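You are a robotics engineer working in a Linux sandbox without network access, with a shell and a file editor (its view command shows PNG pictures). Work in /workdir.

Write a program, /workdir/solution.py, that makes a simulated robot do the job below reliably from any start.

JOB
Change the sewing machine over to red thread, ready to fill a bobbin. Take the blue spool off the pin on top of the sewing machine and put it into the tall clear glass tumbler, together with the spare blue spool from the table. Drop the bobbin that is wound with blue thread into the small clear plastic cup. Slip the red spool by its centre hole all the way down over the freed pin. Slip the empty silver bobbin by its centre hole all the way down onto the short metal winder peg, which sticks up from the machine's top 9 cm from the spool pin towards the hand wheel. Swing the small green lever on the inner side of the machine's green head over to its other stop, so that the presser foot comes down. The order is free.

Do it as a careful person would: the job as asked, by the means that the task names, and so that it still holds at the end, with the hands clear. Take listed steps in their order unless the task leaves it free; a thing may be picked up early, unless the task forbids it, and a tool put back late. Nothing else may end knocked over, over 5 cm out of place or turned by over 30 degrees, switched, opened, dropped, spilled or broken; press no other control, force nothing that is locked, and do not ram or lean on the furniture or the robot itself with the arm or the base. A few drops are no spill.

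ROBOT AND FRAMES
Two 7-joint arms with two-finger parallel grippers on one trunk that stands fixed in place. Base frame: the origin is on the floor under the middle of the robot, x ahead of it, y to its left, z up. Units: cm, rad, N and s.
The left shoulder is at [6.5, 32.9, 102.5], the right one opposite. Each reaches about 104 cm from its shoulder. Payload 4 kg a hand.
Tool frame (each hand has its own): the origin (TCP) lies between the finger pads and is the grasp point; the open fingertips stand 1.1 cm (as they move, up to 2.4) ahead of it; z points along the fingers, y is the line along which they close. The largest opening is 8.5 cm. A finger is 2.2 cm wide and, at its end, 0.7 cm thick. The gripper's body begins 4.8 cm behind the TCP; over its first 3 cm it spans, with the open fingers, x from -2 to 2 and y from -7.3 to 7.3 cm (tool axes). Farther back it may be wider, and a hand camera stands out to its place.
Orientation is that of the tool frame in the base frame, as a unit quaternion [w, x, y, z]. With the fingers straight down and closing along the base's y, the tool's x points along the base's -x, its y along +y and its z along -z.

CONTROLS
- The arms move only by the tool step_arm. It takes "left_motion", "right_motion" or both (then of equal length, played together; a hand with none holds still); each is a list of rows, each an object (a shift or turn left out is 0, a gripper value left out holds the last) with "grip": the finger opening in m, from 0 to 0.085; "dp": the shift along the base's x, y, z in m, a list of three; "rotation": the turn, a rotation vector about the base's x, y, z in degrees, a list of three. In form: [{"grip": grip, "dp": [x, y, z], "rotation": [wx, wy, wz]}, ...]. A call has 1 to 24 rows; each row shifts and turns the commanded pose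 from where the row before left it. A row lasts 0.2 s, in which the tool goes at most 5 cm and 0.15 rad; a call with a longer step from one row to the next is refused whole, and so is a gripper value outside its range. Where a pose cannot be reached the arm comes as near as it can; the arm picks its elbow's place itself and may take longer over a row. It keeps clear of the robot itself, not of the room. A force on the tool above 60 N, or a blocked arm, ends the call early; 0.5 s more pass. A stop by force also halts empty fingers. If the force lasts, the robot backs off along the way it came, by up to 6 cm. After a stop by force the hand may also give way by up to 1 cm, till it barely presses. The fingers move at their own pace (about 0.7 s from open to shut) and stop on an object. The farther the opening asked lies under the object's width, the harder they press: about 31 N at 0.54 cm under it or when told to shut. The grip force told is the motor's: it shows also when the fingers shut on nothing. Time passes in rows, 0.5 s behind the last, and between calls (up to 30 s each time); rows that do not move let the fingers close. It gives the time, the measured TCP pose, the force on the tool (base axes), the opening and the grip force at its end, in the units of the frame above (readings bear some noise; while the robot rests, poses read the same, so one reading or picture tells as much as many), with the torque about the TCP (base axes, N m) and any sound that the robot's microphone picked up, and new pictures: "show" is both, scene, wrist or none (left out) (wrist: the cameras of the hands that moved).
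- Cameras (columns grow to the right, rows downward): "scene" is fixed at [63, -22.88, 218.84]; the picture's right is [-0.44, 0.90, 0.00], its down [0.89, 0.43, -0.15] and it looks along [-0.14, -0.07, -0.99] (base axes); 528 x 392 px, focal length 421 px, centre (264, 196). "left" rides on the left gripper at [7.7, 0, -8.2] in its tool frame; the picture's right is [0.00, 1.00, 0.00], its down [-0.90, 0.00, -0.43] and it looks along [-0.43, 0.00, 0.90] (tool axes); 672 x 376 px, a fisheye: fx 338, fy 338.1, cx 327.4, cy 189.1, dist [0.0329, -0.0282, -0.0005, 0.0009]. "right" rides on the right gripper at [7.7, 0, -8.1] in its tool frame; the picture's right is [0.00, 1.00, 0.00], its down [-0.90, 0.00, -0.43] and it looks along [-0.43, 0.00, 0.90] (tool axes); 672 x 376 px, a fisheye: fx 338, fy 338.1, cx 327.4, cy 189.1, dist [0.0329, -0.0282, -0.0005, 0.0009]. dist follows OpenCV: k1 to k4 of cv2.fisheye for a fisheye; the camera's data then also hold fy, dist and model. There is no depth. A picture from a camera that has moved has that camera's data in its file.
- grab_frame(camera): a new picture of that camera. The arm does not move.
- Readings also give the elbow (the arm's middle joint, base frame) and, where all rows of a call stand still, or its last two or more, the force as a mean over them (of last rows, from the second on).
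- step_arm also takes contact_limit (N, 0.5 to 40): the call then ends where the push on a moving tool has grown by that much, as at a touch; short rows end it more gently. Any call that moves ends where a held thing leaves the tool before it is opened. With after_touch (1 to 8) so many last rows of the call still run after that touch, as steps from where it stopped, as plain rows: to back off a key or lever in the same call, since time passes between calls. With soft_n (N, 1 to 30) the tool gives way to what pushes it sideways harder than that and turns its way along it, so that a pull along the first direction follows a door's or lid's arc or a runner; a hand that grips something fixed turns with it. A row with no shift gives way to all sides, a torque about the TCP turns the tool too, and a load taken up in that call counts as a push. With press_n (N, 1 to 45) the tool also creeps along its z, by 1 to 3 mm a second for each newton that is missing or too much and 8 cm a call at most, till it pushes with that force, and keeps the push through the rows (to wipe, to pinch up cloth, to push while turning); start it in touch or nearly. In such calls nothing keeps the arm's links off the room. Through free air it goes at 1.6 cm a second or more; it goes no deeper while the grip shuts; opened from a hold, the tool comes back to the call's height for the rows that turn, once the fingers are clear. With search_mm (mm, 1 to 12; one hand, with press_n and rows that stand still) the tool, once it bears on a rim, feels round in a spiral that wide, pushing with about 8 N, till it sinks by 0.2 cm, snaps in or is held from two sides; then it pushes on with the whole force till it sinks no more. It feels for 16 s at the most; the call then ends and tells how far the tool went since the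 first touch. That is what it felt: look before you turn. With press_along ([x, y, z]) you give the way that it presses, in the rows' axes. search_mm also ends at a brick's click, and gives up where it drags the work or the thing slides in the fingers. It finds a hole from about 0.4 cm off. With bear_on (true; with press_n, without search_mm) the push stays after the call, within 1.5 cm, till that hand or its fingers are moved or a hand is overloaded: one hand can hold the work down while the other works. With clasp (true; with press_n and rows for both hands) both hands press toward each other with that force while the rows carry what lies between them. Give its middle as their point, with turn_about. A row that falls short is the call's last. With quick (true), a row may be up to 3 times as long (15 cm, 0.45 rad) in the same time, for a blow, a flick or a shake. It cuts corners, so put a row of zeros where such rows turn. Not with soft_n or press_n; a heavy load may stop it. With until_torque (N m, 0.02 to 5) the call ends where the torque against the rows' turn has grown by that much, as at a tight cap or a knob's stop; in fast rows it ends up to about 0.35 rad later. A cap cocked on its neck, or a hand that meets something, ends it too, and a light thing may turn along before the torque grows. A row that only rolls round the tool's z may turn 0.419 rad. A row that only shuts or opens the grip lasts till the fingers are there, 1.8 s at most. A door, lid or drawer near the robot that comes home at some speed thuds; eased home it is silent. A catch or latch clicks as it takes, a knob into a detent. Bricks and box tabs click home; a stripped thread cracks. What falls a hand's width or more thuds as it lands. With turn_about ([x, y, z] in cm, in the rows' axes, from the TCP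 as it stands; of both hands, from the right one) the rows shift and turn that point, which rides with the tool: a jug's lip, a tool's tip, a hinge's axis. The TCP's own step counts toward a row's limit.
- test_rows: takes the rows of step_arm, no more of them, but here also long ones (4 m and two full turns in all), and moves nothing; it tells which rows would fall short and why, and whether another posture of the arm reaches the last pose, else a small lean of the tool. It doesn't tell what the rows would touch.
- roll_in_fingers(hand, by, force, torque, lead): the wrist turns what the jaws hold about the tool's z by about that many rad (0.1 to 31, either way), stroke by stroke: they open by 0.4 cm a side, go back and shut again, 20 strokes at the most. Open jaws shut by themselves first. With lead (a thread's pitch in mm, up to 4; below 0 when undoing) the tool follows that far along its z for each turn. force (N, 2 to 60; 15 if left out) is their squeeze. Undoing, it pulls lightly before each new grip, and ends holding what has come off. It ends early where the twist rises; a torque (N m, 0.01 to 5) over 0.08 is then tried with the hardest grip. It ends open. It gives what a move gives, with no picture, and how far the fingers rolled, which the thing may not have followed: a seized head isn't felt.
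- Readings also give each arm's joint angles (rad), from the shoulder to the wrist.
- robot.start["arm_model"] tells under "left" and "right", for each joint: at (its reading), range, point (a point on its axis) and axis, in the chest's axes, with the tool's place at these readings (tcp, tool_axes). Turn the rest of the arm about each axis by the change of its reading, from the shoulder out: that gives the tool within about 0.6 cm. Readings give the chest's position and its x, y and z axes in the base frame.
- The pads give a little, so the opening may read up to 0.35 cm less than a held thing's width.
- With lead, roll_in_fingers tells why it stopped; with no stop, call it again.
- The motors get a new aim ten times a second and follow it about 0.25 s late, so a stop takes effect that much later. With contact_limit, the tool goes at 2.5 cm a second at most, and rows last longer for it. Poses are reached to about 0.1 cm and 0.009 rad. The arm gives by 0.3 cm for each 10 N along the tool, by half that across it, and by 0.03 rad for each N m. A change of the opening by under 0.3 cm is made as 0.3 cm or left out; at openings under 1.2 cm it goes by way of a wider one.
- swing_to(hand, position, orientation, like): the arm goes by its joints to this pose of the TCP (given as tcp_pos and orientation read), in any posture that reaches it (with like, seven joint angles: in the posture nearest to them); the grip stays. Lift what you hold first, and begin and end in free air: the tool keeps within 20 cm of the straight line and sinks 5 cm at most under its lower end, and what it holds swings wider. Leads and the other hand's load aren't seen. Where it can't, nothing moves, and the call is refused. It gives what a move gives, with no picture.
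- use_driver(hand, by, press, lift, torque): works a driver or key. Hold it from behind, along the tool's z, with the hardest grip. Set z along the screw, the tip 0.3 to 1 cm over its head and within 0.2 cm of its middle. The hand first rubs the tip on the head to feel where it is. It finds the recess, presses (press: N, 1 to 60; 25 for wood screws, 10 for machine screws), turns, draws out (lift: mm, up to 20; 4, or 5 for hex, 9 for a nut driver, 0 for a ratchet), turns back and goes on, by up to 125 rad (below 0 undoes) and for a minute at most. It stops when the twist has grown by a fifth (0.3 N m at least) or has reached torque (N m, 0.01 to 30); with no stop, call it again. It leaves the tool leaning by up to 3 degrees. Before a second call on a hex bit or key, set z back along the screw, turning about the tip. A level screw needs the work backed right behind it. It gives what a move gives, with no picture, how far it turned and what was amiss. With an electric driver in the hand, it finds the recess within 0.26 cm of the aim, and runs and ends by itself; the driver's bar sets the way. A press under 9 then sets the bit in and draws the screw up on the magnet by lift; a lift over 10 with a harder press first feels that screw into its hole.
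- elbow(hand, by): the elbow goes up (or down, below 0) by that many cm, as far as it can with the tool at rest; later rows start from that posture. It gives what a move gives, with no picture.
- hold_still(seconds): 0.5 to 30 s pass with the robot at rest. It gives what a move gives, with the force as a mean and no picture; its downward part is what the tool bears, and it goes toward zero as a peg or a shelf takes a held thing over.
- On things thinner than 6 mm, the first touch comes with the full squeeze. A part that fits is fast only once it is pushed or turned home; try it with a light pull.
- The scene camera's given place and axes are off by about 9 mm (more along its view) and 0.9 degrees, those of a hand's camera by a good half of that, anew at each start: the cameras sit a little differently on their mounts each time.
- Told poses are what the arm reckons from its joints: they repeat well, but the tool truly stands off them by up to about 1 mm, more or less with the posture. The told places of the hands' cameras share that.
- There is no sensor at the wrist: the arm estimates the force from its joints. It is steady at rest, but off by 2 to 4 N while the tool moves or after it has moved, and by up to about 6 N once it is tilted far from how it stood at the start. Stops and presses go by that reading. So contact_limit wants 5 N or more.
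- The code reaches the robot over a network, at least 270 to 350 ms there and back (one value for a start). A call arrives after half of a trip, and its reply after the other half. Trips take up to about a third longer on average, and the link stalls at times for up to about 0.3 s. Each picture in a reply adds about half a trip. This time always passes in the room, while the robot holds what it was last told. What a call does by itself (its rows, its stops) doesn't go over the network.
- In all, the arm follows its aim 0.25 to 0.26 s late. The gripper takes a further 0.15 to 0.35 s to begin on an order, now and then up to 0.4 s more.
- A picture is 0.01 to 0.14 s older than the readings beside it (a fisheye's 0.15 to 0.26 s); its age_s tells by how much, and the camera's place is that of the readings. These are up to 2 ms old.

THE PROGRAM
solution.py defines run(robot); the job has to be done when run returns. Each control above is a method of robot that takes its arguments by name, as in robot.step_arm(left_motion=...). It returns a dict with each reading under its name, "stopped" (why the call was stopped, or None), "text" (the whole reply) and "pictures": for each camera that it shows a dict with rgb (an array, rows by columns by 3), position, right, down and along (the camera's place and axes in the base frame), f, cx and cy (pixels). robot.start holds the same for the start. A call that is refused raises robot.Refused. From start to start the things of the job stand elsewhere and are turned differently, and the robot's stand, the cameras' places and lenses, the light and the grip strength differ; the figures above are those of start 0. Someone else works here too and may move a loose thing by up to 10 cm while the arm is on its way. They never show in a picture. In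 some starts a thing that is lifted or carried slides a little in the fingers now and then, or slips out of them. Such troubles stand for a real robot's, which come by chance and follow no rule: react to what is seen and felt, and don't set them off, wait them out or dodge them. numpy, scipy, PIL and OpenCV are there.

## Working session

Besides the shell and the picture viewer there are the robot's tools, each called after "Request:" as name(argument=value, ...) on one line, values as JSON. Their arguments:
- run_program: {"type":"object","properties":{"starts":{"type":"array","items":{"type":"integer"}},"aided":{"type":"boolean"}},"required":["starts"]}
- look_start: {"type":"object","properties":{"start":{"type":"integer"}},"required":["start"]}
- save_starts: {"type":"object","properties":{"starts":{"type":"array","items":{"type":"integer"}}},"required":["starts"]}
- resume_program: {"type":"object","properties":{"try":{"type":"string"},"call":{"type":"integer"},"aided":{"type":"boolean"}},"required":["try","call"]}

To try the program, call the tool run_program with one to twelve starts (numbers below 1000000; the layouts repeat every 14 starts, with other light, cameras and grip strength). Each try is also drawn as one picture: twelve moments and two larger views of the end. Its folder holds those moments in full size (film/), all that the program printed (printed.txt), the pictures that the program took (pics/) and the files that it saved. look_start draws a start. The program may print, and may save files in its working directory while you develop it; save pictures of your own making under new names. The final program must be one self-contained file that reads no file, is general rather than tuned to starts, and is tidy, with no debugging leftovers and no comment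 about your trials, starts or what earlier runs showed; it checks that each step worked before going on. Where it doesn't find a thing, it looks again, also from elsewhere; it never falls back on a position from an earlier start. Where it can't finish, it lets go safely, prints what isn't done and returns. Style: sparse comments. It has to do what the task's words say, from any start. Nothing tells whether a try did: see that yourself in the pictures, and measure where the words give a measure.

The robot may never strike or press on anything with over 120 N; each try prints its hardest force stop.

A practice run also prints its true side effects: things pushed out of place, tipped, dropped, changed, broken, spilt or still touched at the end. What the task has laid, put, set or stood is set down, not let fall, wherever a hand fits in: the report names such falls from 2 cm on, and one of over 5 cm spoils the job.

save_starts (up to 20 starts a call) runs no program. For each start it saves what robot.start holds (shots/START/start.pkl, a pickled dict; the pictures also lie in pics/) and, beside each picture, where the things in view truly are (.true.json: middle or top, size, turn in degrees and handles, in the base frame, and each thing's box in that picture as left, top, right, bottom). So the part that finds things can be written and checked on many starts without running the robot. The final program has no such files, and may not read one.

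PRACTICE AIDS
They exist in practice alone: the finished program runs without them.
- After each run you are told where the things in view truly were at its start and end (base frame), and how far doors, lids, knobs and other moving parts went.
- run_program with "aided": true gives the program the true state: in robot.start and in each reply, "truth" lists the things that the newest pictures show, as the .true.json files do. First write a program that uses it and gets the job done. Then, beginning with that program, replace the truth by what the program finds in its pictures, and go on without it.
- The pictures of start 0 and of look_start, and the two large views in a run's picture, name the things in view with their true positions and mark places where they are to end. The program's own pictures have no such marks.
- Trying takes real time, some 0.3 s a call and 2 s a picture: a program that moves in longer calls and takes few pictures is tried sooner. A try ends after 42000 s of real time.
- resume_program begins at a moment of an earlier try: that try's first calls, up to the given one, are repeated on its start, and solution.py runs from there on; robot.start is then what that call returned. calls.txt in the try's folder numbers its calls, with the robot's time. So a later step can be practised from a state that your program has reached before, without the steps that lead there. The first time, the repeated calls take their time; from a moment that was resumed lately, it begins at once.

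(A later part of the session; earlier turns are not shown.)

View /workdir/dev/m0.png

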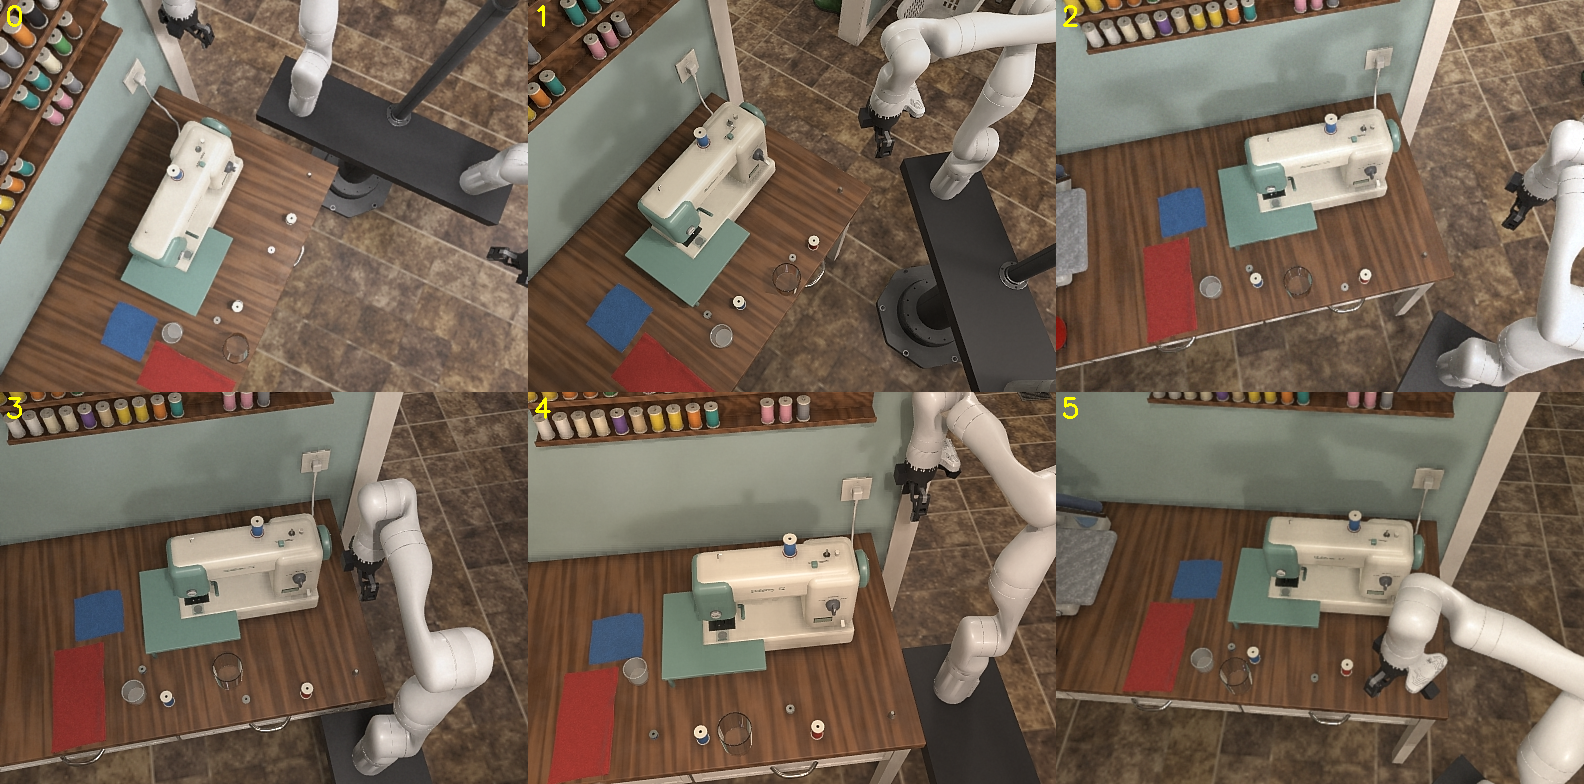

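View /workdir/dev/m1.png

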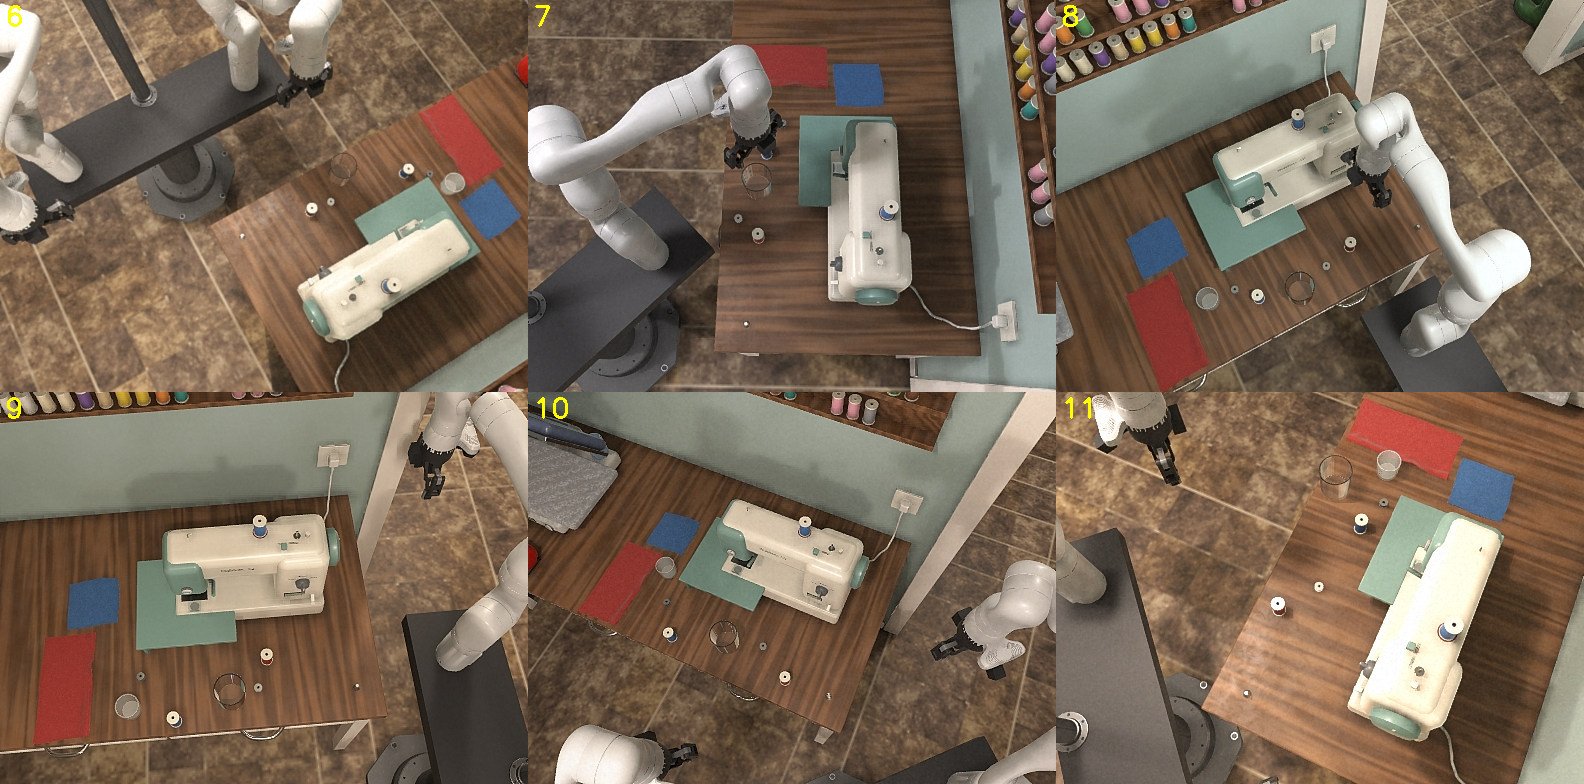

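View /workdir/dev/m2.png

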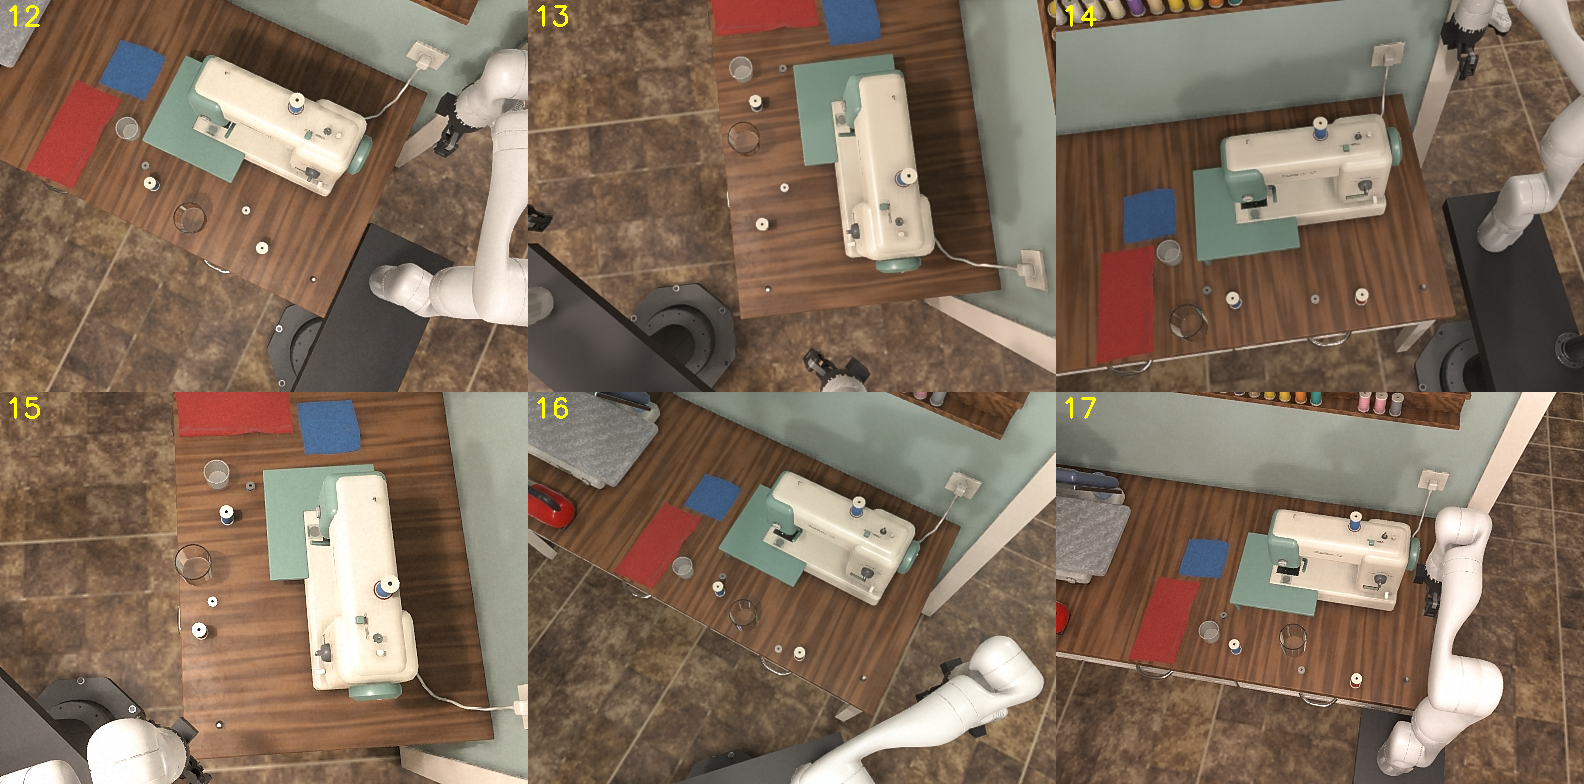

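```bash
cd /workdir; cat > dev/mf.py <<'E'
import pickle,numpy as np,json
np.set_printoptions(precision=1,suppress=True)
for s in range(20):
    d=pickle.load(open(f'shots/{s}/start.pkl','rb'))
    T={}
    L=[]
    for c in ['scene','left','right']:
        for t in json.load(open(f'shots/{s}/pics/000_{c}.true.json'))['things']:
            key=(t['name'],tuple(t.get('centre',t.get('top'))))
            if key not in T: T[key]=t
    pin=[t for t in T.values() if t['name']=='spool pin'][0]
    o=np.array(pin['top']);o[2]=0
    a=np.radians(pin['yaw']-180)
    R=np.array([[np.cos(a),-np.sin(a),0],[np.sin(a),np.cos(a),0],[0,0,1]])
    f=lambda p:R.T@(np.array(p)-o)
    print('==',s,'pin',pin['top'],'yaw',(pin['yaw'])%360-180,'robot',f([0,0,0]),'Lsh',f([6,33,102]),'Rsh',f([6,-33,102]),'cam',f(d['pictures']['scene']['position']))
    print('    ',' | '.join(f"{t['name'].replace('sewing machine ','')} {f(t.get('centre',t.get('top')))}" for t in T.values() if s==0 or t['name'] in('thread spool','bobbin','tumbler','dosing cup')))
E
python3 dev/mf.py
```

```text
== 0 pin [52.0, -52.0, 109.1] yaw 0.0 robot [-52.  52.   0.] Lsh [-46.  85. 102.] Rsh [-46.  19. 102.] cam [ 11.   29.1 218.8]
     thread spool [  0.    0.  111.5] | tumbler [36.9 34.  84.6] | thread spool [26.2 29.1 82.5] | bobbin [33.1 25.1 80.6] | dosing cup [41.6 14.6 82.6] | thread spool [-5.7 32.7 82.5] | spool pin [  0.    0.  109.1] | bobbin [ 5.9 31.2 80.6] | bobbin winder [ -8.5   2.  109.4] | presser foot lever [12.7  7.9 97.7] | plug [-22.  -26.7 100. ] | hand wheel [-17.4   2.  102.5] | bobbin winder spindle [ -8.5   2.  109.7] | cord [-18.8 -19.4  84.1] | bobbin winder slider [ -5.2   4.9 109.8] | thread spool [ -5.9 -24.6 130.5]
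== 1 pin [80.6, -42.4, 109.1] yaw 45.0 robot [-27.  87.   0.] Lsh [  0.6 106.1 102. ] Rsh [-46.1  59.4 102. ] cam [ 34.   52.4 203.8]
     thread spool [  0.    0.  111.5] | tumbler [12.8 35.4 84.6] | thread spool [25.3 27.9 82.5] | bobbin [33.  22.  80.6] | dosing cup [35.2 29.7 82.6] | thread spool [-1.5 35.1 82.5] | bobbin [ 5.4 32.2 80.6]
== 2 pin [66.5, -63.6, 109.1] yaw 45.0 robot [-2.1 92.   0. ] Lsh [ 25.5 111.1 102. ] Rsh [-21.1  64.4 102. ] cam [ 18.   63.8 215.4]
     thread spool [  0.    0.  111.5] | tumbler [16.6 33.3 84.6] | thread spool [28.2 29.1 82.5] | bobbin [30.  24.6 80.6] | dosing cup [41.2 28.6 82.6] | thread spool [-2.6 34.9 82.5] | bobbin [ 3.7 36.2 80.6]
== 3 pin [27.0, -87.0, 109.1] yaw 0.0 robot [-27.  87.   0.] Lsh [-21. 120. 102.] Rsh [-21.  54. 102.] cam [ 12.8  73.5 223. ]
     thread spool [  0.    0.  111.5] | tumbler [12.8 27.2 84.6] | thread spool [29.9 31.  82.5] | bobbin [36.3 20.9 80.6] | dosing cup [38.4 28.  82.6] | thread spool [-7.2 35.3 82.5] | bobbin [ 9.2 34.2 80.6]
== 4 pin [47.0, -57.0, 109.1] yaw 0.0 robot [-47.  57.   0.] Lsh [-41.  90. 102.] Rsh [-41.  24. 102.] cam [  8.7  79.6 210.9]
     thread spool [  0.    0.  111.5] | tumbler [16.7 34.2 84.6] | thread spool [25.  32.5 82.5] | bobbin [36.9 30.3 80.6] | dosing cup [41.2 14.  82.6] | thread spool [-2.8 34.4 82.5] | bobbin [ 3.  27.6 80.6]
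== 5 pin [73.5, -56.6, 109.1] yaw 45.0 robot [-12.  92.   0.] Lsh [ 15.6 111.1 102. ] Rsh [-31.   64.4 102. ] cam [  2.8  74.6 205.1]
     thread spool [  0.    0.  111.5] | tumbler [29.1 34.4 84.6] | thread spool [25.7 27.  82.5] | bobbin [33.  24.2 80.6] | dosing cup [39.7 29.9 82.6] | thread spool [-0.6 28.6 82.5] | bobbin [ 8.1 31.6 80.6]
== 6 pin [87.0, 27.0, 109.1] yaw 90.0 robot [-27.  87.   0.] Lsh [  6.  81. 102.] Rsh [-60.  81. 102.] cam [-28.8   7.4 213.1]
     thread spool [  0.    0.  111.5] | tumbler [13.7 34.  84.6] | thread spool [31.5 24.3 82.5] | bobbin [38.1 20.2 80.6] | dosing cup [40.9 13.9 82.6] | thread spool [-0.2 28.4 82.5] | bobbin [ 6.7 27.9 80.6]
== 7 pin [46.0, 77.1, 109.1] yaw 135.0 robot [-22.  87.   0.] Lsh [ -2.9  59.5 102. ] Rsh [-49.6 106.1 102. ] cam [-32.6  21.7 222.3]
     thread spool [  0.    0.  111.5] | tumbler [15.1 30.3 84.6] | thread spool [25.2 28.1 82.5] | bobbin [34.5 23.9 80.6] | dosing cup [32.3 35.3 82.6] | thread spool [ 0.8 29.6 82.5] | bobbin [ 6.  35.3 80.6]
== 8 pin [12.0, -92.0, 109.1] yaw 0.0 robot [-12.  92.   0.] Lsh [ -6. 125. 102.] Rsh [ -6.  59. 102.] cam [ 28.8  63.2 225.8]
     thread spool [  0.    0.  111.5] | tumbler [17.2 33.1 84.6] | thread spool [28.1 29.  82.5] | bobbin [33.  23.7 80.6] | dosing cup [40.4 23.5 82.6] | thread spool [-1.5 27.8 82.5] | bobbin [ 7.2 29.7 80.6]
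== 9 pin [57.0, -57.0, 109.1] yaw 0.0 robot [-57.  57.   0.] Lsh [-51.  90. 102.] Rsh [-51.  24. 102.] cam [  2.8  63.1 217.1]
     thread spool [  0.    0.  111.5] | tumbler [10.5 31.8 84.6] | thread spool [25.1 36.7 82.5] | bobbin [34.1 24.3 80.6] | dosing cup [36.5 32.8 82.6] | thread spool [ 0.6 22.5 82.5] | bobbin [ 3.5 30.  80.6]
== 10 pin [80.6, -14.1, 109.1] yaw 45.0 robot [-47.  67.   0.] Lsh [-19.4  86.1 102. ] Rsh [-66.1  39.4 102. ] cam [-21.6  57.  205.2]
     thread spool [  0.    0.  111.5] | tumbler [12.4 29.3 84.6] | thread spool [28.8 34.6 82.5] | bobbin [36.3 25.2 80.6] | dosing cup [41.5 15.5 82.6] | thread spool [-8.5 32.7 82.5] | bobbin [ 1.9 26.  80.6]
== 11 pin [73.5, -14.1, 109.1] yaw 45.0 robot [-42.   61.9   0. ] Lsh [-14.4  81.  102. ] Rsh [-61.1  34.4 102. ] cam [-29.6  10.  198.9]
     thread spool [  0.    0.  111.5] | tumbler [32.7 35.2 84.6] | thread spool [25.3 25.2 82.5] | bobbin [33.8 22.5 80.6] | dosing cup [42.6 25.2 82.6] | thread spool [-1.6 34.  82.5] | bobbin [ 7.1 27.9 80.6]Traceback (most recent call last):
  File "/workdir/dev/mf.py", line 11, in <module>
    pin=[t for t in T.values() if t['name']=='spool pin'][0]
        ~~~~~~~~~~~~~~~~~~~~~~~~~~~~~~~~~~~~~~~~~~~~~~~~~^^^
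IndexError: list index out of range
```

Request:
look_start(start=4)

```text
t: 0.0
left_tcp_pos: [37.38, 33.53, 112.93]
left_orientation: [0.0, 0.0, 1.0, 0.0]
left_wrist_force: [0.0, 0.0, 0.0]
left_torque: [0.0, 0.0, 0.0]
left_opening: 8.53
left_gripper_force: 0.0
left_joint angles: [1.841, -0.508, 1.208, 1.62, 0.476, 1.7, 2.529]
left_elbow: [12.19, 52.01, 139.49]
right_tcp_pos: [16.37, -65.53, 112.92]
right_orientation: [0.0, 0.0, 1.0, 0.001]
right_wrist_force: [0.0, 0.0, 0.0]
right_torque: [0.0, 0.0, 0.0]
right_opening: 8.53
right_gripper_force: 0.1
right_joint angles: [-1.689, 0.087, -0.468, 1.511, 0.038, 1.553, -1.92]
right_elbow: [4.99, -36.3, 144.41]
chest position: [0.0, 0.0, 102.46]
chest axes: [[1.0, 0.0, 0.0], [0.0, 1.0, 0.0], [0.0, 0.0, 1.0]]
pictures: runs/002_start4/pics/000_scene.png, runs/002_start4/pics/000_right.png, runs/002_start4/pics/000_left.png
```

```bash
cd /workdir; sed -i "s/pin=\[t for t in T.values() if t\['name'\]=='spool pin'\]\[0\]/w=[t for t in T.values() if t['name']=='sewing machine hand wheel'][0]; sp=[t for t in T.values() if t['name']=='thread spool' and abs(t['centre'][2]-111.5)<1][0]; pin=dict(top=sp['centre'],yaw=np.degrees(np.arctan2(w['axis'][1],w['axis'][0])))/" dev/mf.py; python3 dev/mf.py | tail -16; python3 - <<'E'
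import cv2
im=cv2.imread('/workdir/shots/4/pics/000_scene.png')
cv2.imwrite('/workdir/dev/z.png',cv2.resize(im[120:392,20:400],None,fx=4,fy=4,interpolation=cv2.INTER_CUBIC))
E
```

```text
== 0 pin [52.0, -52.0, 111.5] yaw 0.0 robot [-52.  52.   0.] Lsh [-46.  85. 102.] Rsh [-46.  19. 102.] cam [ 11.   29.1 218.8]
     thread spool [  0.    0.  111.5] | tumbler [36.9 34.  84.6] | thread spool [26.2 29.1 82.5] | bobbin [33.1 25.1 80.6] | dosing cup [41.6 14.6 82.6] | thread spool [-5.7 32.7 82.5] | spool pin [  0.    0.  109.1] | bobbin [ 5.9 31.2 80.6] | bobbin winder [ -8.5   2.  109.4] | presser foot lever [12.7  7.9 97.7] | plug [-22.  -26.7 100. ] | hand wheel [-17.4   2.  102.5] | bobbin winder spindle [ -8.5   2.  109.7] | cord [-18.8 -19.4  84.1] | bobbin winder slider [ -5.2   4.9 109.8] | thread spool [ -5.9 -24.6 130.5]
== 1 pin [80.6, -42.4, 111.5] yaw 45.0 robot [-27.  87.   0.] Lsh [  0.6 106.1 102. ] Rsh [-46.1  59.4 102. ] cam [ 34.   52.4 203.8]
     thread spool [  0.    0.  111.5] | tumbler [12.8 35.4 84.6] | thread spool [25.3 27.9 82.5] | bobbin [33.  22.  80.6] | dosing cup [35.2 29.7 82.6] | thread spool [-1.5 35.1 82.5] | bobbin [ 5.4 32.2 80.6]
== 2 pin [66.5, -63.6, 111.5] yaw 45.0 robot [-2.1 92.   0. ] Lsh [ 25.5 111.1 102. ] Rsh [-21.1  64.4 102. ] cam [ 18.   63.8 215.4]
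     thread spool [  0.    0.  111.5] | tumbler [16.6 33.3 84.6] | thread spool [28.2 29.1 82.5] | bobbin [30.  24.6 80.6] | dosing cup [41.2 28.6 82.6] | thread spool [-2.6 34.9 82.5] | bobbin [ 3.7 36.2 80.6]
== 3 pin [27.0, -87.0, 111.5] yaw 0.0 robot [-27.  87.   0.] Lsh [-21. 120. 102.] Rsh [-21.  54. 102.] cam [ 12.8  73.5 223. ]
     thread spool [  0.    0.  111.5] | tumbler [12.8 27.2 84.6] | thread spool [29.9 31.  82.5] | bobbin [36.3 20.9 80.6] | dosing cup [38.4 28.  82.6] | thread spool [-7.2 35.3 82.5] | bobbin [ 9.2 34.2 80.6]
== 4 pin [47.0, -57.0, 111.5] yaw 0.0 robot [-47.  57.   0.] Lsh [-41.  90. 102.] Rsh [-41.  24. 102.] cam [  8.7  79.6 210.9]
     thread spool [  0.    0.  111.5] | tumbler [16.7 34.2 84.6] | thread spool [25.  32.5 82.5] | bobbin [36.9 30.3 80.6] | dosing cup [41.2 14.  82.6] | thread spool [-2.8 34.4 82.5] | bobbin [ 3.  27.6 80.6]
== 5 pin [73.5, -56.6, 111.5] yaw 45.0 robot [-12.  92.   0.] Lsh [ 15.6 111.1 102. ] Rsh [-31.   64.4 102. ] cam [  2.8  74.6 205.1]
     thread spool [  0.    0.  111.5] | tumbler [29.1 34.4 84.6] | thread spool [25.7 27.  82.5] | bobbin [33.  24.2 80.6] | dosing cup [39.7 29.9 82.6] | thread spool [-0.6 28.6 82.5] | bobbin [ 8.1 31.6 80.6]Traceback (most recent call last):
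  File "/workdir/dev/mf.py", line 11, in <module>
    w=[t for t in T.values() if t['name']=='sewing machine hand wheel'][0]; sp=[t for t in T.values() if t['name']=='thread spool' and abs(t['centre'][2]-111.5)<1][0]; pin=dict(top=sp['centre'],yaw=np.degrees(np.arctan2(w['axis'][1],w['axis'][0])))
      ~~~~~~~~~~~~~~~~~~~~~~~~~~~~~~~~~~~~~~~~~~~~~~~~~~~~~~~~~~~~~~~~~^^^
IndexError: list index out of range
```

View /workdir/dev/z.png

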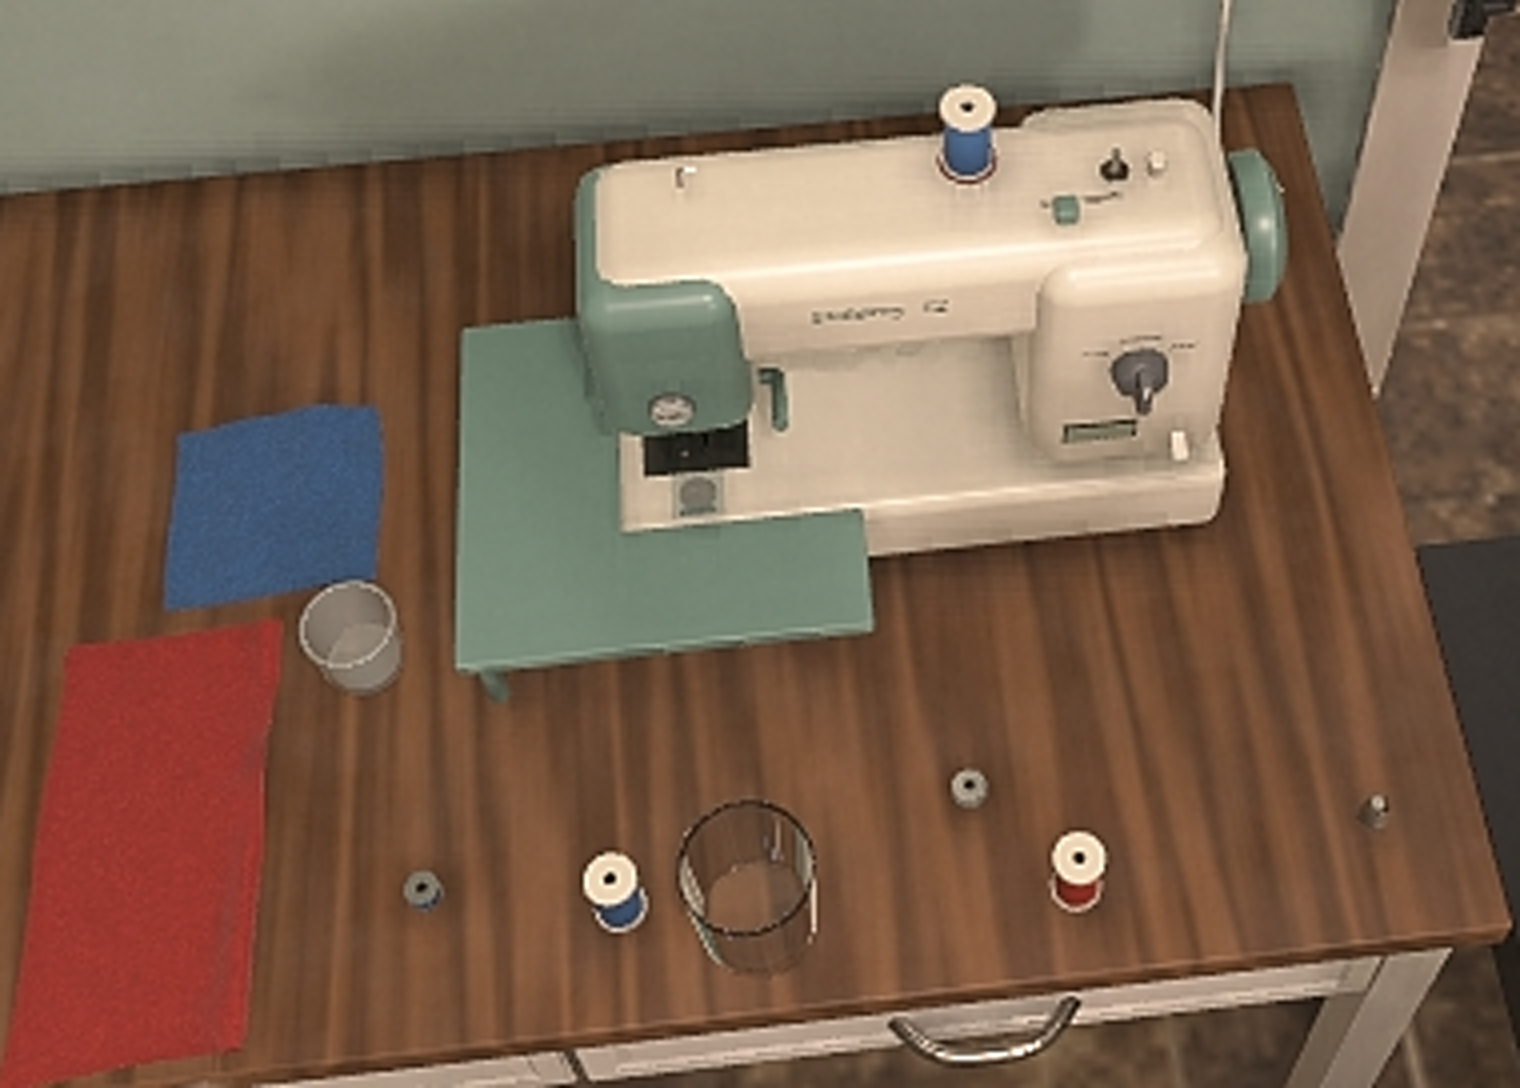

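```bash
cd /workdir; cat > dev/truth.py <<'E'
import pickle,numpy as np,json
def load(s):
    d=pickle.load(open(f'/workdir/shots/{s}/start.pkl','rb'))
    T={}
    for c in ['scene','left','right']:
        for t in json.load(open(f'/workdir/shots/{s}/pics/000_{c}.true.json'))['things']:
            key=(t['name'],tuple(t.get('centre',t.get('top'))))
            if key not in T: T[key]=t
    T=list(T.values())
    sp=[t for t in T if t['name']=='thread spool' and abs(t['centre'][2]-111.5)<1][0]
    sl=[t for t in T if t['name']=='bobbin winder slider'][0]
    a=np.arctan2(-sl['axis'][1],-sl['axis'][0])
    o=np.array(sp['centre']);o[2]=0
    return d,T,o,a
if __name__=='__main__':
  np.set_printoptions(precision=1,suppress=True)
  for s in range(6,20):
    d,T,o,a=load(s)
    R=np.array([[np.cos(a),-np.sin(a),0],[np.sin(a),np.cos(a),0],[0,0,1]])
    f=lambda p:R.T@(np.array(p)-o)
    print('==',s,'pin',o,'yaw',np.degrees(a).round(),'robot',f([0,0,0])[:2],'Lsh',f([6,33,102])[:2],'Rsh',f([6,-33,102])[:2],'cam',f(d['pictures']['scene']['position']))
    if s>11:print('    ',' | '.join(f"{t['name'].replace('sewing machine ','')} {f(t.get('centre',t.get('top')))[:2]}" for t in T if t['name'] in('thread spool','bobbin','tumbler','dosing cup')))
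E
python3 dev/truth.py
```

```text
Traceback (most recent call last):
  File "/workdir/dev/truth.py", line 18, in <module>
    d,T,o,a=load(s)
            ~~~~^^^
  File "/workdir/dev/truth.py", line 11, in load
    sl=[t for t in T if t['name']=='bobbin winder slider'][0]
       ~~~~~~~~~~~~~~~~~~~~~~~~~~~~~~~~~~~~~~~~~~~~~~~~~~~^^^
IndexError: list index out of range
```

```bash
cd /workdir; python3 - <<'E'
import re
s=open('dev/truth.py').read()
s=s.replace("""    sl=[t for t in T if t['name']=='bobbin winder slider'][0]
    a=np.arctan2(-sl['axis'][1],-sl['axis'][0])
""","""    a=np.radians(sp['yaw']-90)
""")
open('dev/truth.py','w').write(s)
E
python3 dev/truth.py; grep -A12 'start 6 ' dev/truth.txt
```

```text
== 6 pin [87. 27.  0.] yaw 90.0 robot [-27.  87.] Lsh [ 6. 81.] Rsh [-60.  81.] cam [-28.8   7.4 213.1]
== 7 pin [46.  77.1  0. ] yaw -225.0 robot [-22.  87.] Lsh [-2.9 59.5] Rsh [-49.6 106.1] cam [-32.6  21.7 222.3]
== 8 pin [ 12. -92.   0.] yaw 0.0 robot [-12.  92.] Lsh [ -6. 125.] Rsh [-6. 59.] cam [ 28.8  63.2 225.8]
== 9 pin [ 57. -57.   0.] yaw 0.0 robot [-57.  57.] Lsh [-51.  90.] Rsh [-51.  24.] cam [  2.8  63.1 217.1]
== 10 pin [ 80.6 -14.1   0. ] yaw 45.0 robot [-47.  67.] Lsh [-19.4  86.1] Rsh [-66.1  39.4] cam [-21.6  57.  205.2]
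== 11 pin [ 73.5 -14.1   0. ] yaw 45.0 robot [-42.   61.9] Lsh [-14.4  81. ] Rsh [-61.1  34.4] cam [-29.6  10.  198.9]
== 12 pin [ 47. -57.   0.] yaw 0.0 robot [-47.  57.] Lsh [-41.  90.] Rsh [-41.  24.] cam [ -9.3  31.2 216.1]
     thread spool [0. 0.] | tumbler [13.5 31.7] | thread spool [27.6 28. ] | bobbin [31.9 24.2] | dosing cup [39.8 17.6] | thread spool [-6.3 30.5] | bobbin [ 2.  23.3]
== 13 pin [ 87.7 -21.2   0. ] yaw 45.0 robot [-47.  77.] Lsh [-19.4  96.1] Rsh [-66.1  49.4] cam [ -9.6  21.6 202.9]
     thread spool [0. 0.] | tumbler [16.6 33.3] | thread spool [26.6 29.7] | bobbin [35.7 21.7] | dosing cup [35.6 32.5] | thread spool [-5.2 31.4] | bobbin [ 3.7 24.8]
== 14 pin [ 52. -52.   0.] yaw 0.0 robot [-52.  52.] Lsh [-46.  85.] Rsh [-46.  19.] cam [  7.4  63.  215.8]
     thread spool [0. 0.] | tumbler [36.9 34. ] | thread spool [26.2 29.1] | bobbin [33.1 25.1] | dosing cup [41.6 14.6] | thread spool [-5.7 32.7] | bobbin [ 5.9 31.2]
== 15 pin [ 80.6 -42.4   0. ] yaw 45.0 robot [-27.  87.] Lsh [  0.6 106.1] Rsh [-46.1  59.4] cam [-18.9  24.1 203. ]
     thread spool [0. 0.] | tumbler [12.8 35.4] | thread spool [25.3 27.9] | bobbin [33. 22.] | dosing cup [35.2 29.7] | thread spool [-1.5 35.1] | bobbin [ 5.4 32.2]
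== 16 pin [ 66.5 -63.6   0. ] yaw 45.0 robot [-2.1 92. ] Lsh [ 25.5 111.1] Rsh [-21.1  64.4] cam [-13.2  58.6 215.2]
     thread spool [0. 0.] | tumbler [16.6 33.3] | thread spool [28.2 29.1] | bobbin [30.  24.6] | dosing cup [41.2 28.6] | thread spool [-2.6 34.9] | bobbin [ 3.7 36.2]
== 17 pin [ 27. -87.   0.] yaw 0.0 robot [-27.  87.] Lsh [-21. 120.] Rsh [-21.  54.] cam [ -1.4  75.8 222.1]
     thread spool [0. 0.] | tumbler [12.8 27.2] | thread spool [29.9 31. ] | bobbin [36.3 20.9] | dosing cup [38.4 28. ] | thread spool [-7.2 35.3] | bobbin [ 9.2 34.2]
== 18 pin [ 47. -57.   0.] yaw 0.0 robot [-47.  57.] Lsh [-41.  90.] Rsh [-41.  24.] cam [  1.4  71.3 213.6]
     thread spool [0. 0.] | tumbler [16.7 34.2] | thread spool [25.  32.5] | bobbin [36.9 30.3] | dosing cup [41.2 14. ] | thread spool [-2.8 34.4] | bobbin [ 3.  27.6]
== 19 pin [ 73.5 -56.6   0. ] yaw 45.0 robot [-12.  92.] Lsh [ 15.6 111.1] Rsh [-31.   64.4] cam [ 15.7  82.7 204. ]
     thread spool [0. 0.] | tumbler [29.1 34.4] | thread spool [25.7 27. ] | bobbin [33.  24.2] | dosing cup [39.7 29.9] | thread spool [-0.6 28.6] | bobbin [ 8.1 31.6]
== start 6 L [37.36, 33.57, 112.99] R [37.38, -33.45, 112.94] cam [ 79.6   -1.77 213.11] [-0.2361  0.1331 -0.9626] 451.5 (392, 528, 3) chest [0.01, 0.01, 102.49]
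    thread spool [87.0, 27.0, 111.5] [3.1, 2.7, 5.0] 180.0     
    tumbler [53.0, 40.7, 84.6] [8.0, 7.8, 9.2] 85.0     
    thread spool [62.7, 58.5, 82.5] [3.1, 2.7, 5.0] 3.0     
    bobbin [66.8, 65.1, 80.6] [2.1, 1.8, 1.2] 83.0     
    dosing cup [73.1, 67.9, 82.6] [6.0, 5.8, 5.2] -119.0     
    thread spool [58.6, 26.8, 82.5] [3.1, 2.7, 5.0] -163.0     
    spool pin [87.0, 27.0, 109.1] [3.2, 3.2] -90.0     
    bobbin [59.1, 33.7, 80.6] [2.1, 1.8, 1.2] -144.0     
    bobbin winder [85.0, 18.5, 109.4] [2.2, 2.2] -90.0     
    presser foot lever [79.1, 39.7, 97.7]   [[76.7, 39.5, 98.6]] [81.0, 40.0, 97.0] [0.0, 1.0, 0.0] 50.0 [0.0, 50.0]
    sewing machine speed dial [76.9, 17.5, 99.0]   [[76.0, 17.5, 99.0]] [78.0, 17.5, 99.0] [1.0, 0.0, 0.0] 55.0 [0.0, 110.0]
    sewing machine run button [78.1, 46.0, 98.5]   [[77.8, 46.0, 98.5]]  [1.0, 0.0, 0.0] -0.0 [0.0, 0.3]
```

```bash
cd /workdir; mkdir -p dev/parts; cat > dev/parts/base.py <<'E'
import numpy as np, cv2, pickle
from scipy.spatial.transform import Rotation as Rot
np.set_printoptions(precision=2, suppress=True, linewidth=160)

def tool_axes(az, tilt):
    c, s, ct, st = np.cos(az), np.sin(az), np.cos(tilt), np.sin(tilt)
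    x = np.array([ct * c, ct * s, st]); z = np.array([st * c, st * s, -ct])
    return np.column_stack([x, np.cross(z, x), z])
def q2R(q): return Rot.from_quat([q[1], q[2], q[3], q[0]]).as_matrix()
def R2q(R):
    x, y, z, w = Rot.from_matrix(R).as_quat(); return [float(w), float(x), float(y), float(z)]
class Kin:
    def __init__(s, m, chest):
        s.at=np.array(m['at']); s.lo,s.hi=np.array(m['range']).T
        s.pt=np.array(m['point'])+chest; s.ax=np.array(m['axis']); s.ax/=np.linalg.norm(s.ax,axis=1)[:,None]
        s.tcp=np.array(m['tcp'])+chest; s.R0=Rot.from_matrix(np.array(m['tool_axes']).T).as_matrix()
    def fk(s,q):
        R=np.eye(3);t=np.zeros(3);P=[];A=[]
        for i in range(7):
            P.append(R@s.pt[i]+t);A.append(R@s.ax[i])
            Ri=Rot.from_rotvec(s.ax[i]*(q[i]-s.at[i])).as_matrix()
            t=t+R@(s.pt[i]-Ri@s.pt[i]);R=R@Ri
        return R@s.tcp+t,R@s.R0,np.array(P),np.array(A)
    def ik(s,p,R,q,n=100):
        q=np.array(q,float)
        for _ in range(n):
            pp,RR,P,A=s.fk(q)
            e=np.r_[(p-pp)/30,Rot.from_matrix(R@RR.T).as_rotvec()]
            if np.linalg.norm(e)<1e-4: return q
            J=np.vstack([np.cross(A,pp-P).T/30,A.T])
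            dq=J.T@np.linalg.solve(J@J.T+1e-3*np.eye(6),e)
            q=np.clip(q+dq*min(1,0.3/np.abs(dq).max()),s.lo,s.hi)
        return None
class Hand:
    def __init__(s,robot,name):
        s.r=robot;s.n=name;s.last=robot.start
    @property
    def p(s): return np.array(s.last[s.n+'_tcp_pos'])
    @property
    def R(s): return q2R(s.last[s.n+'_orientation'])
    @property
    def q(s): return np.array(s.last[s.n+'_joint angles'])
    def go(s,p,R=None,grip=None,step=4.0,**kw):
        R=s.R if R is None else R
        d=np.array(p)-s.p; w=Rot.from_matrix(R@s.R.T).as_rotvec()
        n=int(max(1,np.ceil(np.linalg.norm(d)/step),np.ceil(np.linalg.norm(w)/0.14)))
        rows=[dict(dp=list(map(float,d/n/100)),rotation=list(map(float,np.degrees(w/n)))) for _ in range(n)]
        if grip is not None: rows[0]['grip']=grip/100
        for k in range(0,n,24):
            s.last=s.r.step_arm(**{s.n+'_motion':rows[k:k+24]},**kw)
        print('go',np.array(p),'err',s.p-p,'q',s.q,'elb',s.last[s.n+'_elbow'],'F',s.last[s.n+'_wrist_force'],'op',s.last[s.n+'_opening'],s.last['stopped'] or '')
        return s.last
    def grip(s,w):
        s.last=s.r.step_arm(**{s.n+'_motion':[dict(grip=w/100)]})
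        print('grip',s.last[s.n+'_opening'],s.last[s.n+'_gripper_force'],s.last[s.n+'_wrist_force'])
    def pic(s,cam=None):
        return s.r.grab_frame(camera=cam or s.n)
E
cat > dev/parts/ex1.py <<'E'
def run(robot):
    D=np.radians
    o=np.array([47.,-57,0]);M=lambda *p:o+np.array(p,float)
    h=Hand(robot,'right')
    h.go([25,-50,125])
    h.go([30,-40,125],tool_axes(D(90),0))
    h.go(M(8,28,112),tool_axes(D(0),D(20)))
    r=h.pic(); print(r['text']); print(r.keys())
    h.go(M(25,26,108),tool_axes(D(0),D(25)));h.pic()
    h.go(M(13,34,97),tool_axes(D(0),D(45)));h.pic()
    h.go(M(13,34,100),tool_axes(D(-40),D(45)));h.pic()
    h.go(M(10,22,102),tool_axes(D(-60),D(80)));h.pic()
    h.go(M(11,17,100),tool_axes(D(-70),D(80)));h.pic()
    h.go(M(5,25,122),tool_axes(D(-50),D(60)));h.pic()
    h.go(M(-4,8,116),tool_axes(D(-50),D(80)));h.pic()
    h.go(M(-4,4,120),tool_axes(D(-50),D(60)));h.pic()
    h.go(M(-8.5,2,116),tool_axes(D(-50),D(45)));h.pic()
    print(robot.test_rows(right_motion=[dict(dp=[0.3,0,0]),dict(dp=[0.3,0,0])])['text'])
    h.pic('scene');h.pic('left')
E
cat dev/parts/base.py dev/parts/ex1.py > solution.py
```

```text
(no output)
```

Request:
run_program(starts=[4], aided=true)

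```text
start 4: the program ran to its end; ended at 31 s after 25 calls; force stops 0; side effects: none; picture: runs/003_start4/film.png
truly, at the start (base frame, cm): thread spool middle [47.0, -57.0, 111.5], turned 90.0 degrees; tumbler middle [63.7, -22.8, 84.6], turned 169.0 degrees; thread spool middle [72.0, -24.5, 82.5], turned 80.0 degrees; bobbin middle [83.9, -26.7, 80.6], turned -144.0 degrees; dosing cup middle [88.2, -43.0, 82.6], turned -64.0 degrees; thread spool middle [44.2, -22.6, 82.5], turned -134.0 degrees; spool pin top [47.0, -57.0, 109.1], turned 180.0 degrees; bobbin middle [50.0, -29.4, 80.6], turned 167.0 degrees; bobbin winder top [38.5, -55.0, 109.4], turned 180.0 degrees; presser foot lever middle [59.7, -49.1, 97.7], turned to 50.0 degrees (shut 0.0, open 50.0); sewing machine hand wheel middle [29.6, -55.0, 102.5], turned to -0.0 degrees (shut 0.0, open 360.0); sewing machine plug middle [25.0, -83.7, 100.0], turned -180.0 degrees; bobbin winder spindle middle [38.5, -55.0, 109.7], turned to 0.0 degrees (shut 0.0, open 360.0); bobbin winder slider middle [41.8, -52.1, 109.8], slid to 0.0 (shut 0.0, open 2.0); sewing machine speed dial middle [37.5, -46.9, 99.0], turned to 55.0 degrees (shut 0.0, open 110.0); sewing machine cord middle [28.2, -76.4, 84.1]
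truly, at the end (base frame, cm): thread spool middle [47.0, -57.0, 111.5], turned 90.0 degrees; tumbler middle [63.7, -22.8, 84.6], turned 169.0 degrees; thread spool middle [72.0, -24.5, 82.5], turned 80.0 degrees; bobbin middle [83.9, -26.7, 80.6], turned -144.0 degrees; dosing cup middle [88.2, -43.0, 82.6], turned -64.0 degrees; thread spool middle [44.2, -22.6, 82.5], turned -134.0 degrees; spool pin top [47.0, -57.0, 109.1], turned 180.0 degrees; bobbin middle [50.0, -29.4, 80.6], turned 167.0 degrees; bobbin winder top [38.5, -55.0, 109.4], turned 180.0 degrees; presser foot lever middle [59.7, -49.1, 97.7], turned to 50.0 degrees (shut 0.0, open 50.0); bobbin winder spindle middle [38.5, -55.0, 109.7], turned to 0.0 degrees (shut 0.0, open 360.0); bobbin winder slider middle [41.8, -52.1, 109.8], slid to 0.0 (shut 0.0, open 2.0); sewing machine hand wheel middle [29.6, -55.0, 102.5], turned to -0.0 degrees (shut 0.0, open 360.0); sewing machine speed dial middle [37.5, -46.9, 99.0], turned to 55.0 degrees (shut 0.0, open 110.0); sewing machine middle [56.0, -50.8, 96.7], turned 180.0 degrees; sewing machine power switch middle [34.5, -46.9, 90.5], turned to -0.0 degrees (shut 0.0, open 50.0)
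truly, parts that move: presser foot lever turns from 0 (shut) to 50 (open) degrees: 50 at the start, 50 to 50 on the way, 50 at the end; sewing machine hand wheel turns from 0 (shut) to 360 (open) degrees: -0 at the start, -0 to -0 on the way, -0 at the end; bobbin winder spindle turns from 0 (shut) to 360 (open) degrees: 0 at the start, 0 to 0 on the way, 0 at the end; bobbin winder slider slides from 0 (shut) to 20 (open) mm: 0 at the start, 0 to 0 on the way, 0 at the end; sewing machine speed dial turns from 0 (shut) to 110 (open) degrees: 55 at the start, 55 to 55 on the way, 55 at the end; sewing machine power switch turns from 0 (shut) to 50 (open) degrees: -0 at the start, -0 to -0 on the way, -0 at the end; sewing machine run button slides from 0 (shut) to 3 (open) mm: -0 at the start, -0 to -0 on the way, -0 at the end; sewing machine needle bar slides from 0 (shut) to 14 (open) mm: -0 at the start, -0 to -0 on the way, -0 at the end
go [ 25 -50 125] err [-0.03 -0.06 -0.02] q [-1.48 -0.09 -0.62  1.26 -0.06  1.95 -2.3 ] elb [5.01, -28.82, 144.3] F [2.5, 0.7, 0.5] op 8.53 
go [ 30 -40 125] err [-1.83 -3.65 -0.15] q [-2.17 -0.38 -0.96  1.29 -0.35  2.05 -3.06] elb [14.29, -19.19, 141.39] F [1.2, 0.1, 1.0] op 8.53 
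go [ 55. -29. 112.] err [-26.65 -14.63  12.61] q [-2.18 -0.39 -0.96  1.29 -0.36  2.05 -3.07] elb [14.8, -18.99, 141.2] F [-0.4, 0.8, 0.3] op 8.53 
taken
dict_keys(['stopped', 'text', 'taken', 'truth', 'pictures'])
go [ 72. -31. 108.] err [-43.23 -12.49  16.31] q [-2.21 -0.41 -0.95  1.3  -0.39  2.05 -3.06] elb [15.7, -18.7, 140.91] F [1.6, 0.5, 0.6] op 8.53 
go [ 60. -23.  97.] err [-30.89 -20.31  27.01] q [-2.23 -0.43 -0.94  1.32 -0.41  2.05 -3.06] elb [16.3, -18.3, 140.48] F [0.4, 0.0, -0.1] op 8.53 
go [ 60. -23. 100.] err [-30.64 -20.19  23.64] q [-2.24 -0.45 -0.93  1.33 -0.43  2.05 -3.06] elb [16.99, -17.9, 140.2] F [0.9, 0.5, 1.5] op 8.53 
go [ 57. -35. 102.] err [-27.09  -8.    20.96] q [-2.28 -0.48 -0.89  1.37 -0.5   2.05 -3.06] elb [18.29, -17.48, 139.6] F [0.6, 0.7, 1.2] op 8.53 
go [ 58. -40. 100.] err [ 0.03 -0.05 -0.05] q [-2.03 -1.22 -1.87  1.75  0.46  0.69 -1.9 ] elb [22.2, 3.2, 116.5] F [-0.6, 1.3, -1.0] op 8.53 
go [ 52. -32. 122.] err [-0.03  0.06  0.02] q [-1.52 -0.39 -1.7   1.64  0.63  1.04 -1.37] elb [3.91, -16.6, 141.21] F [0.3, 1.9, -0.6] op 8.53 
go [ 43. -49. 116.] err [ 0.07 -0.04  0.03] q [-1.71 -1.01 -0.95  2.43  1.16 -0.29 -1.89] elb [10.3, 2.81, 124.28] F [0.9, -0.3, -0.7] op 8.53 
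go [ 43. -53. 120.] err [-0.01 -0.01 -0.1 ] q [-0.72 -0.3  -0.51  2.06  0.84  0.63 -1.22] elb [-4.0, -25.2, 142.59] F [2.1, 1.1, -1.3] op 8.53 
go [ 38.5 -55.  116. ] err [0.01 0.02 0.09] q [-0.33 -0.29 -0.03  2.01  0.55  0.79 -0.84] elb [-5.49, -29.61, 142.81] F [-1.0, 1.1, 0.5] op 8.53 
right hand would fall short: row 2 (row 2: joint 4 at its end (1 is at the shoulder); short by 14.1 cm and 0.0 rad; no clear posture reaches the last pose from here)
```

```bash
cd /workdir; ls runs/003_start4 runs/003_start4/pics; cat runs/003_start4/calls.txt | head -30; cat > dev/grid.py <<'E'
import sys,cv2,numpy as np
# usage: grid.py out cols scale files...
out,cols,sc=sys.argv[1],int(sys.argv[2]),float(sys.argv[3])
ims=[]
for f in sys.argv[4:]:
    im=cv2.imread(f); im=cv2.resize(im,None,fx=sc,fy=sc,interpolation=cv2.INTER_CUBIC if sc>1 else cv2.INTER_AREA)
    cv2.putText(im,f.split('/')[-1][:-4],(5,18),0,0.6,(0,255,255),2); ims.append(im)
H=max(i.shape[0] for i in ims);W=max(i.shape[1] for i in ims)
ims=[cv2.copyMakeBorder(i,0,H-i.shape[0],0,W-i.shape[1],0) for i in ims]
while len(ims)%cols: ims.append(np.zeros_like(ims[0]))
cv2.imwrite(out,np.vstack([np.hstack(ims[k:k+cols]) for k in range(0,len(ims),cols)]))
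E
python3 dev/grid.py dev/z.png 2 1.2 $(ls runs/003_start4/pics/*right.png | tail -4)
```

```text
runs/003_start4:
calls.txt
film
film.png
pics
printed.txt
solution.py

runs/003_start4/pics:
000_left.json
000_left.png
000_right.json
000_right.png
000_scene.json
000_scene.png
005_right.json
005_right.png
007_right.json
007_right.png
010_right.json
010_right.png
012_right.json
012_right.png
014_right.json
014_right.png
017_right.json
017_right.png
019_right.json
019_right.png
022_right.json
022_right.png
024_right.json
024_right.png
026_right.json
026_right.png
029_scene.json
029_scene.png
030_left.json
030_left.png
1 2.6 s step_arm
2 5.2 s step_arm
3 6.3 s step_arm
4 6.6 s grab_frame
5 8.6 s step_arm
6 8.9 s grab_frame
7 10.2 s step_arm
8 10.5 s grab_frame
9 11.6 s step_arm
10 11.9 s grab_frame
11 13.1 s step_arm
12 13.4 s grab_frame
13 19.0 s step_arm
14 19.3 s grab_frame
15 21.7 s step_arm
16 22.0 s grab_frame
17 24.9 s step_arm
18 25.2 s grab_frame
19 27.8 s step_arm
20 28.1 s grab_frame
21 29.5 s step_arm
22 29.8 s grab_frame
23 30.3 s test_rows
24 30.6 s grab_frame
25 31.0 s grab_frame
```

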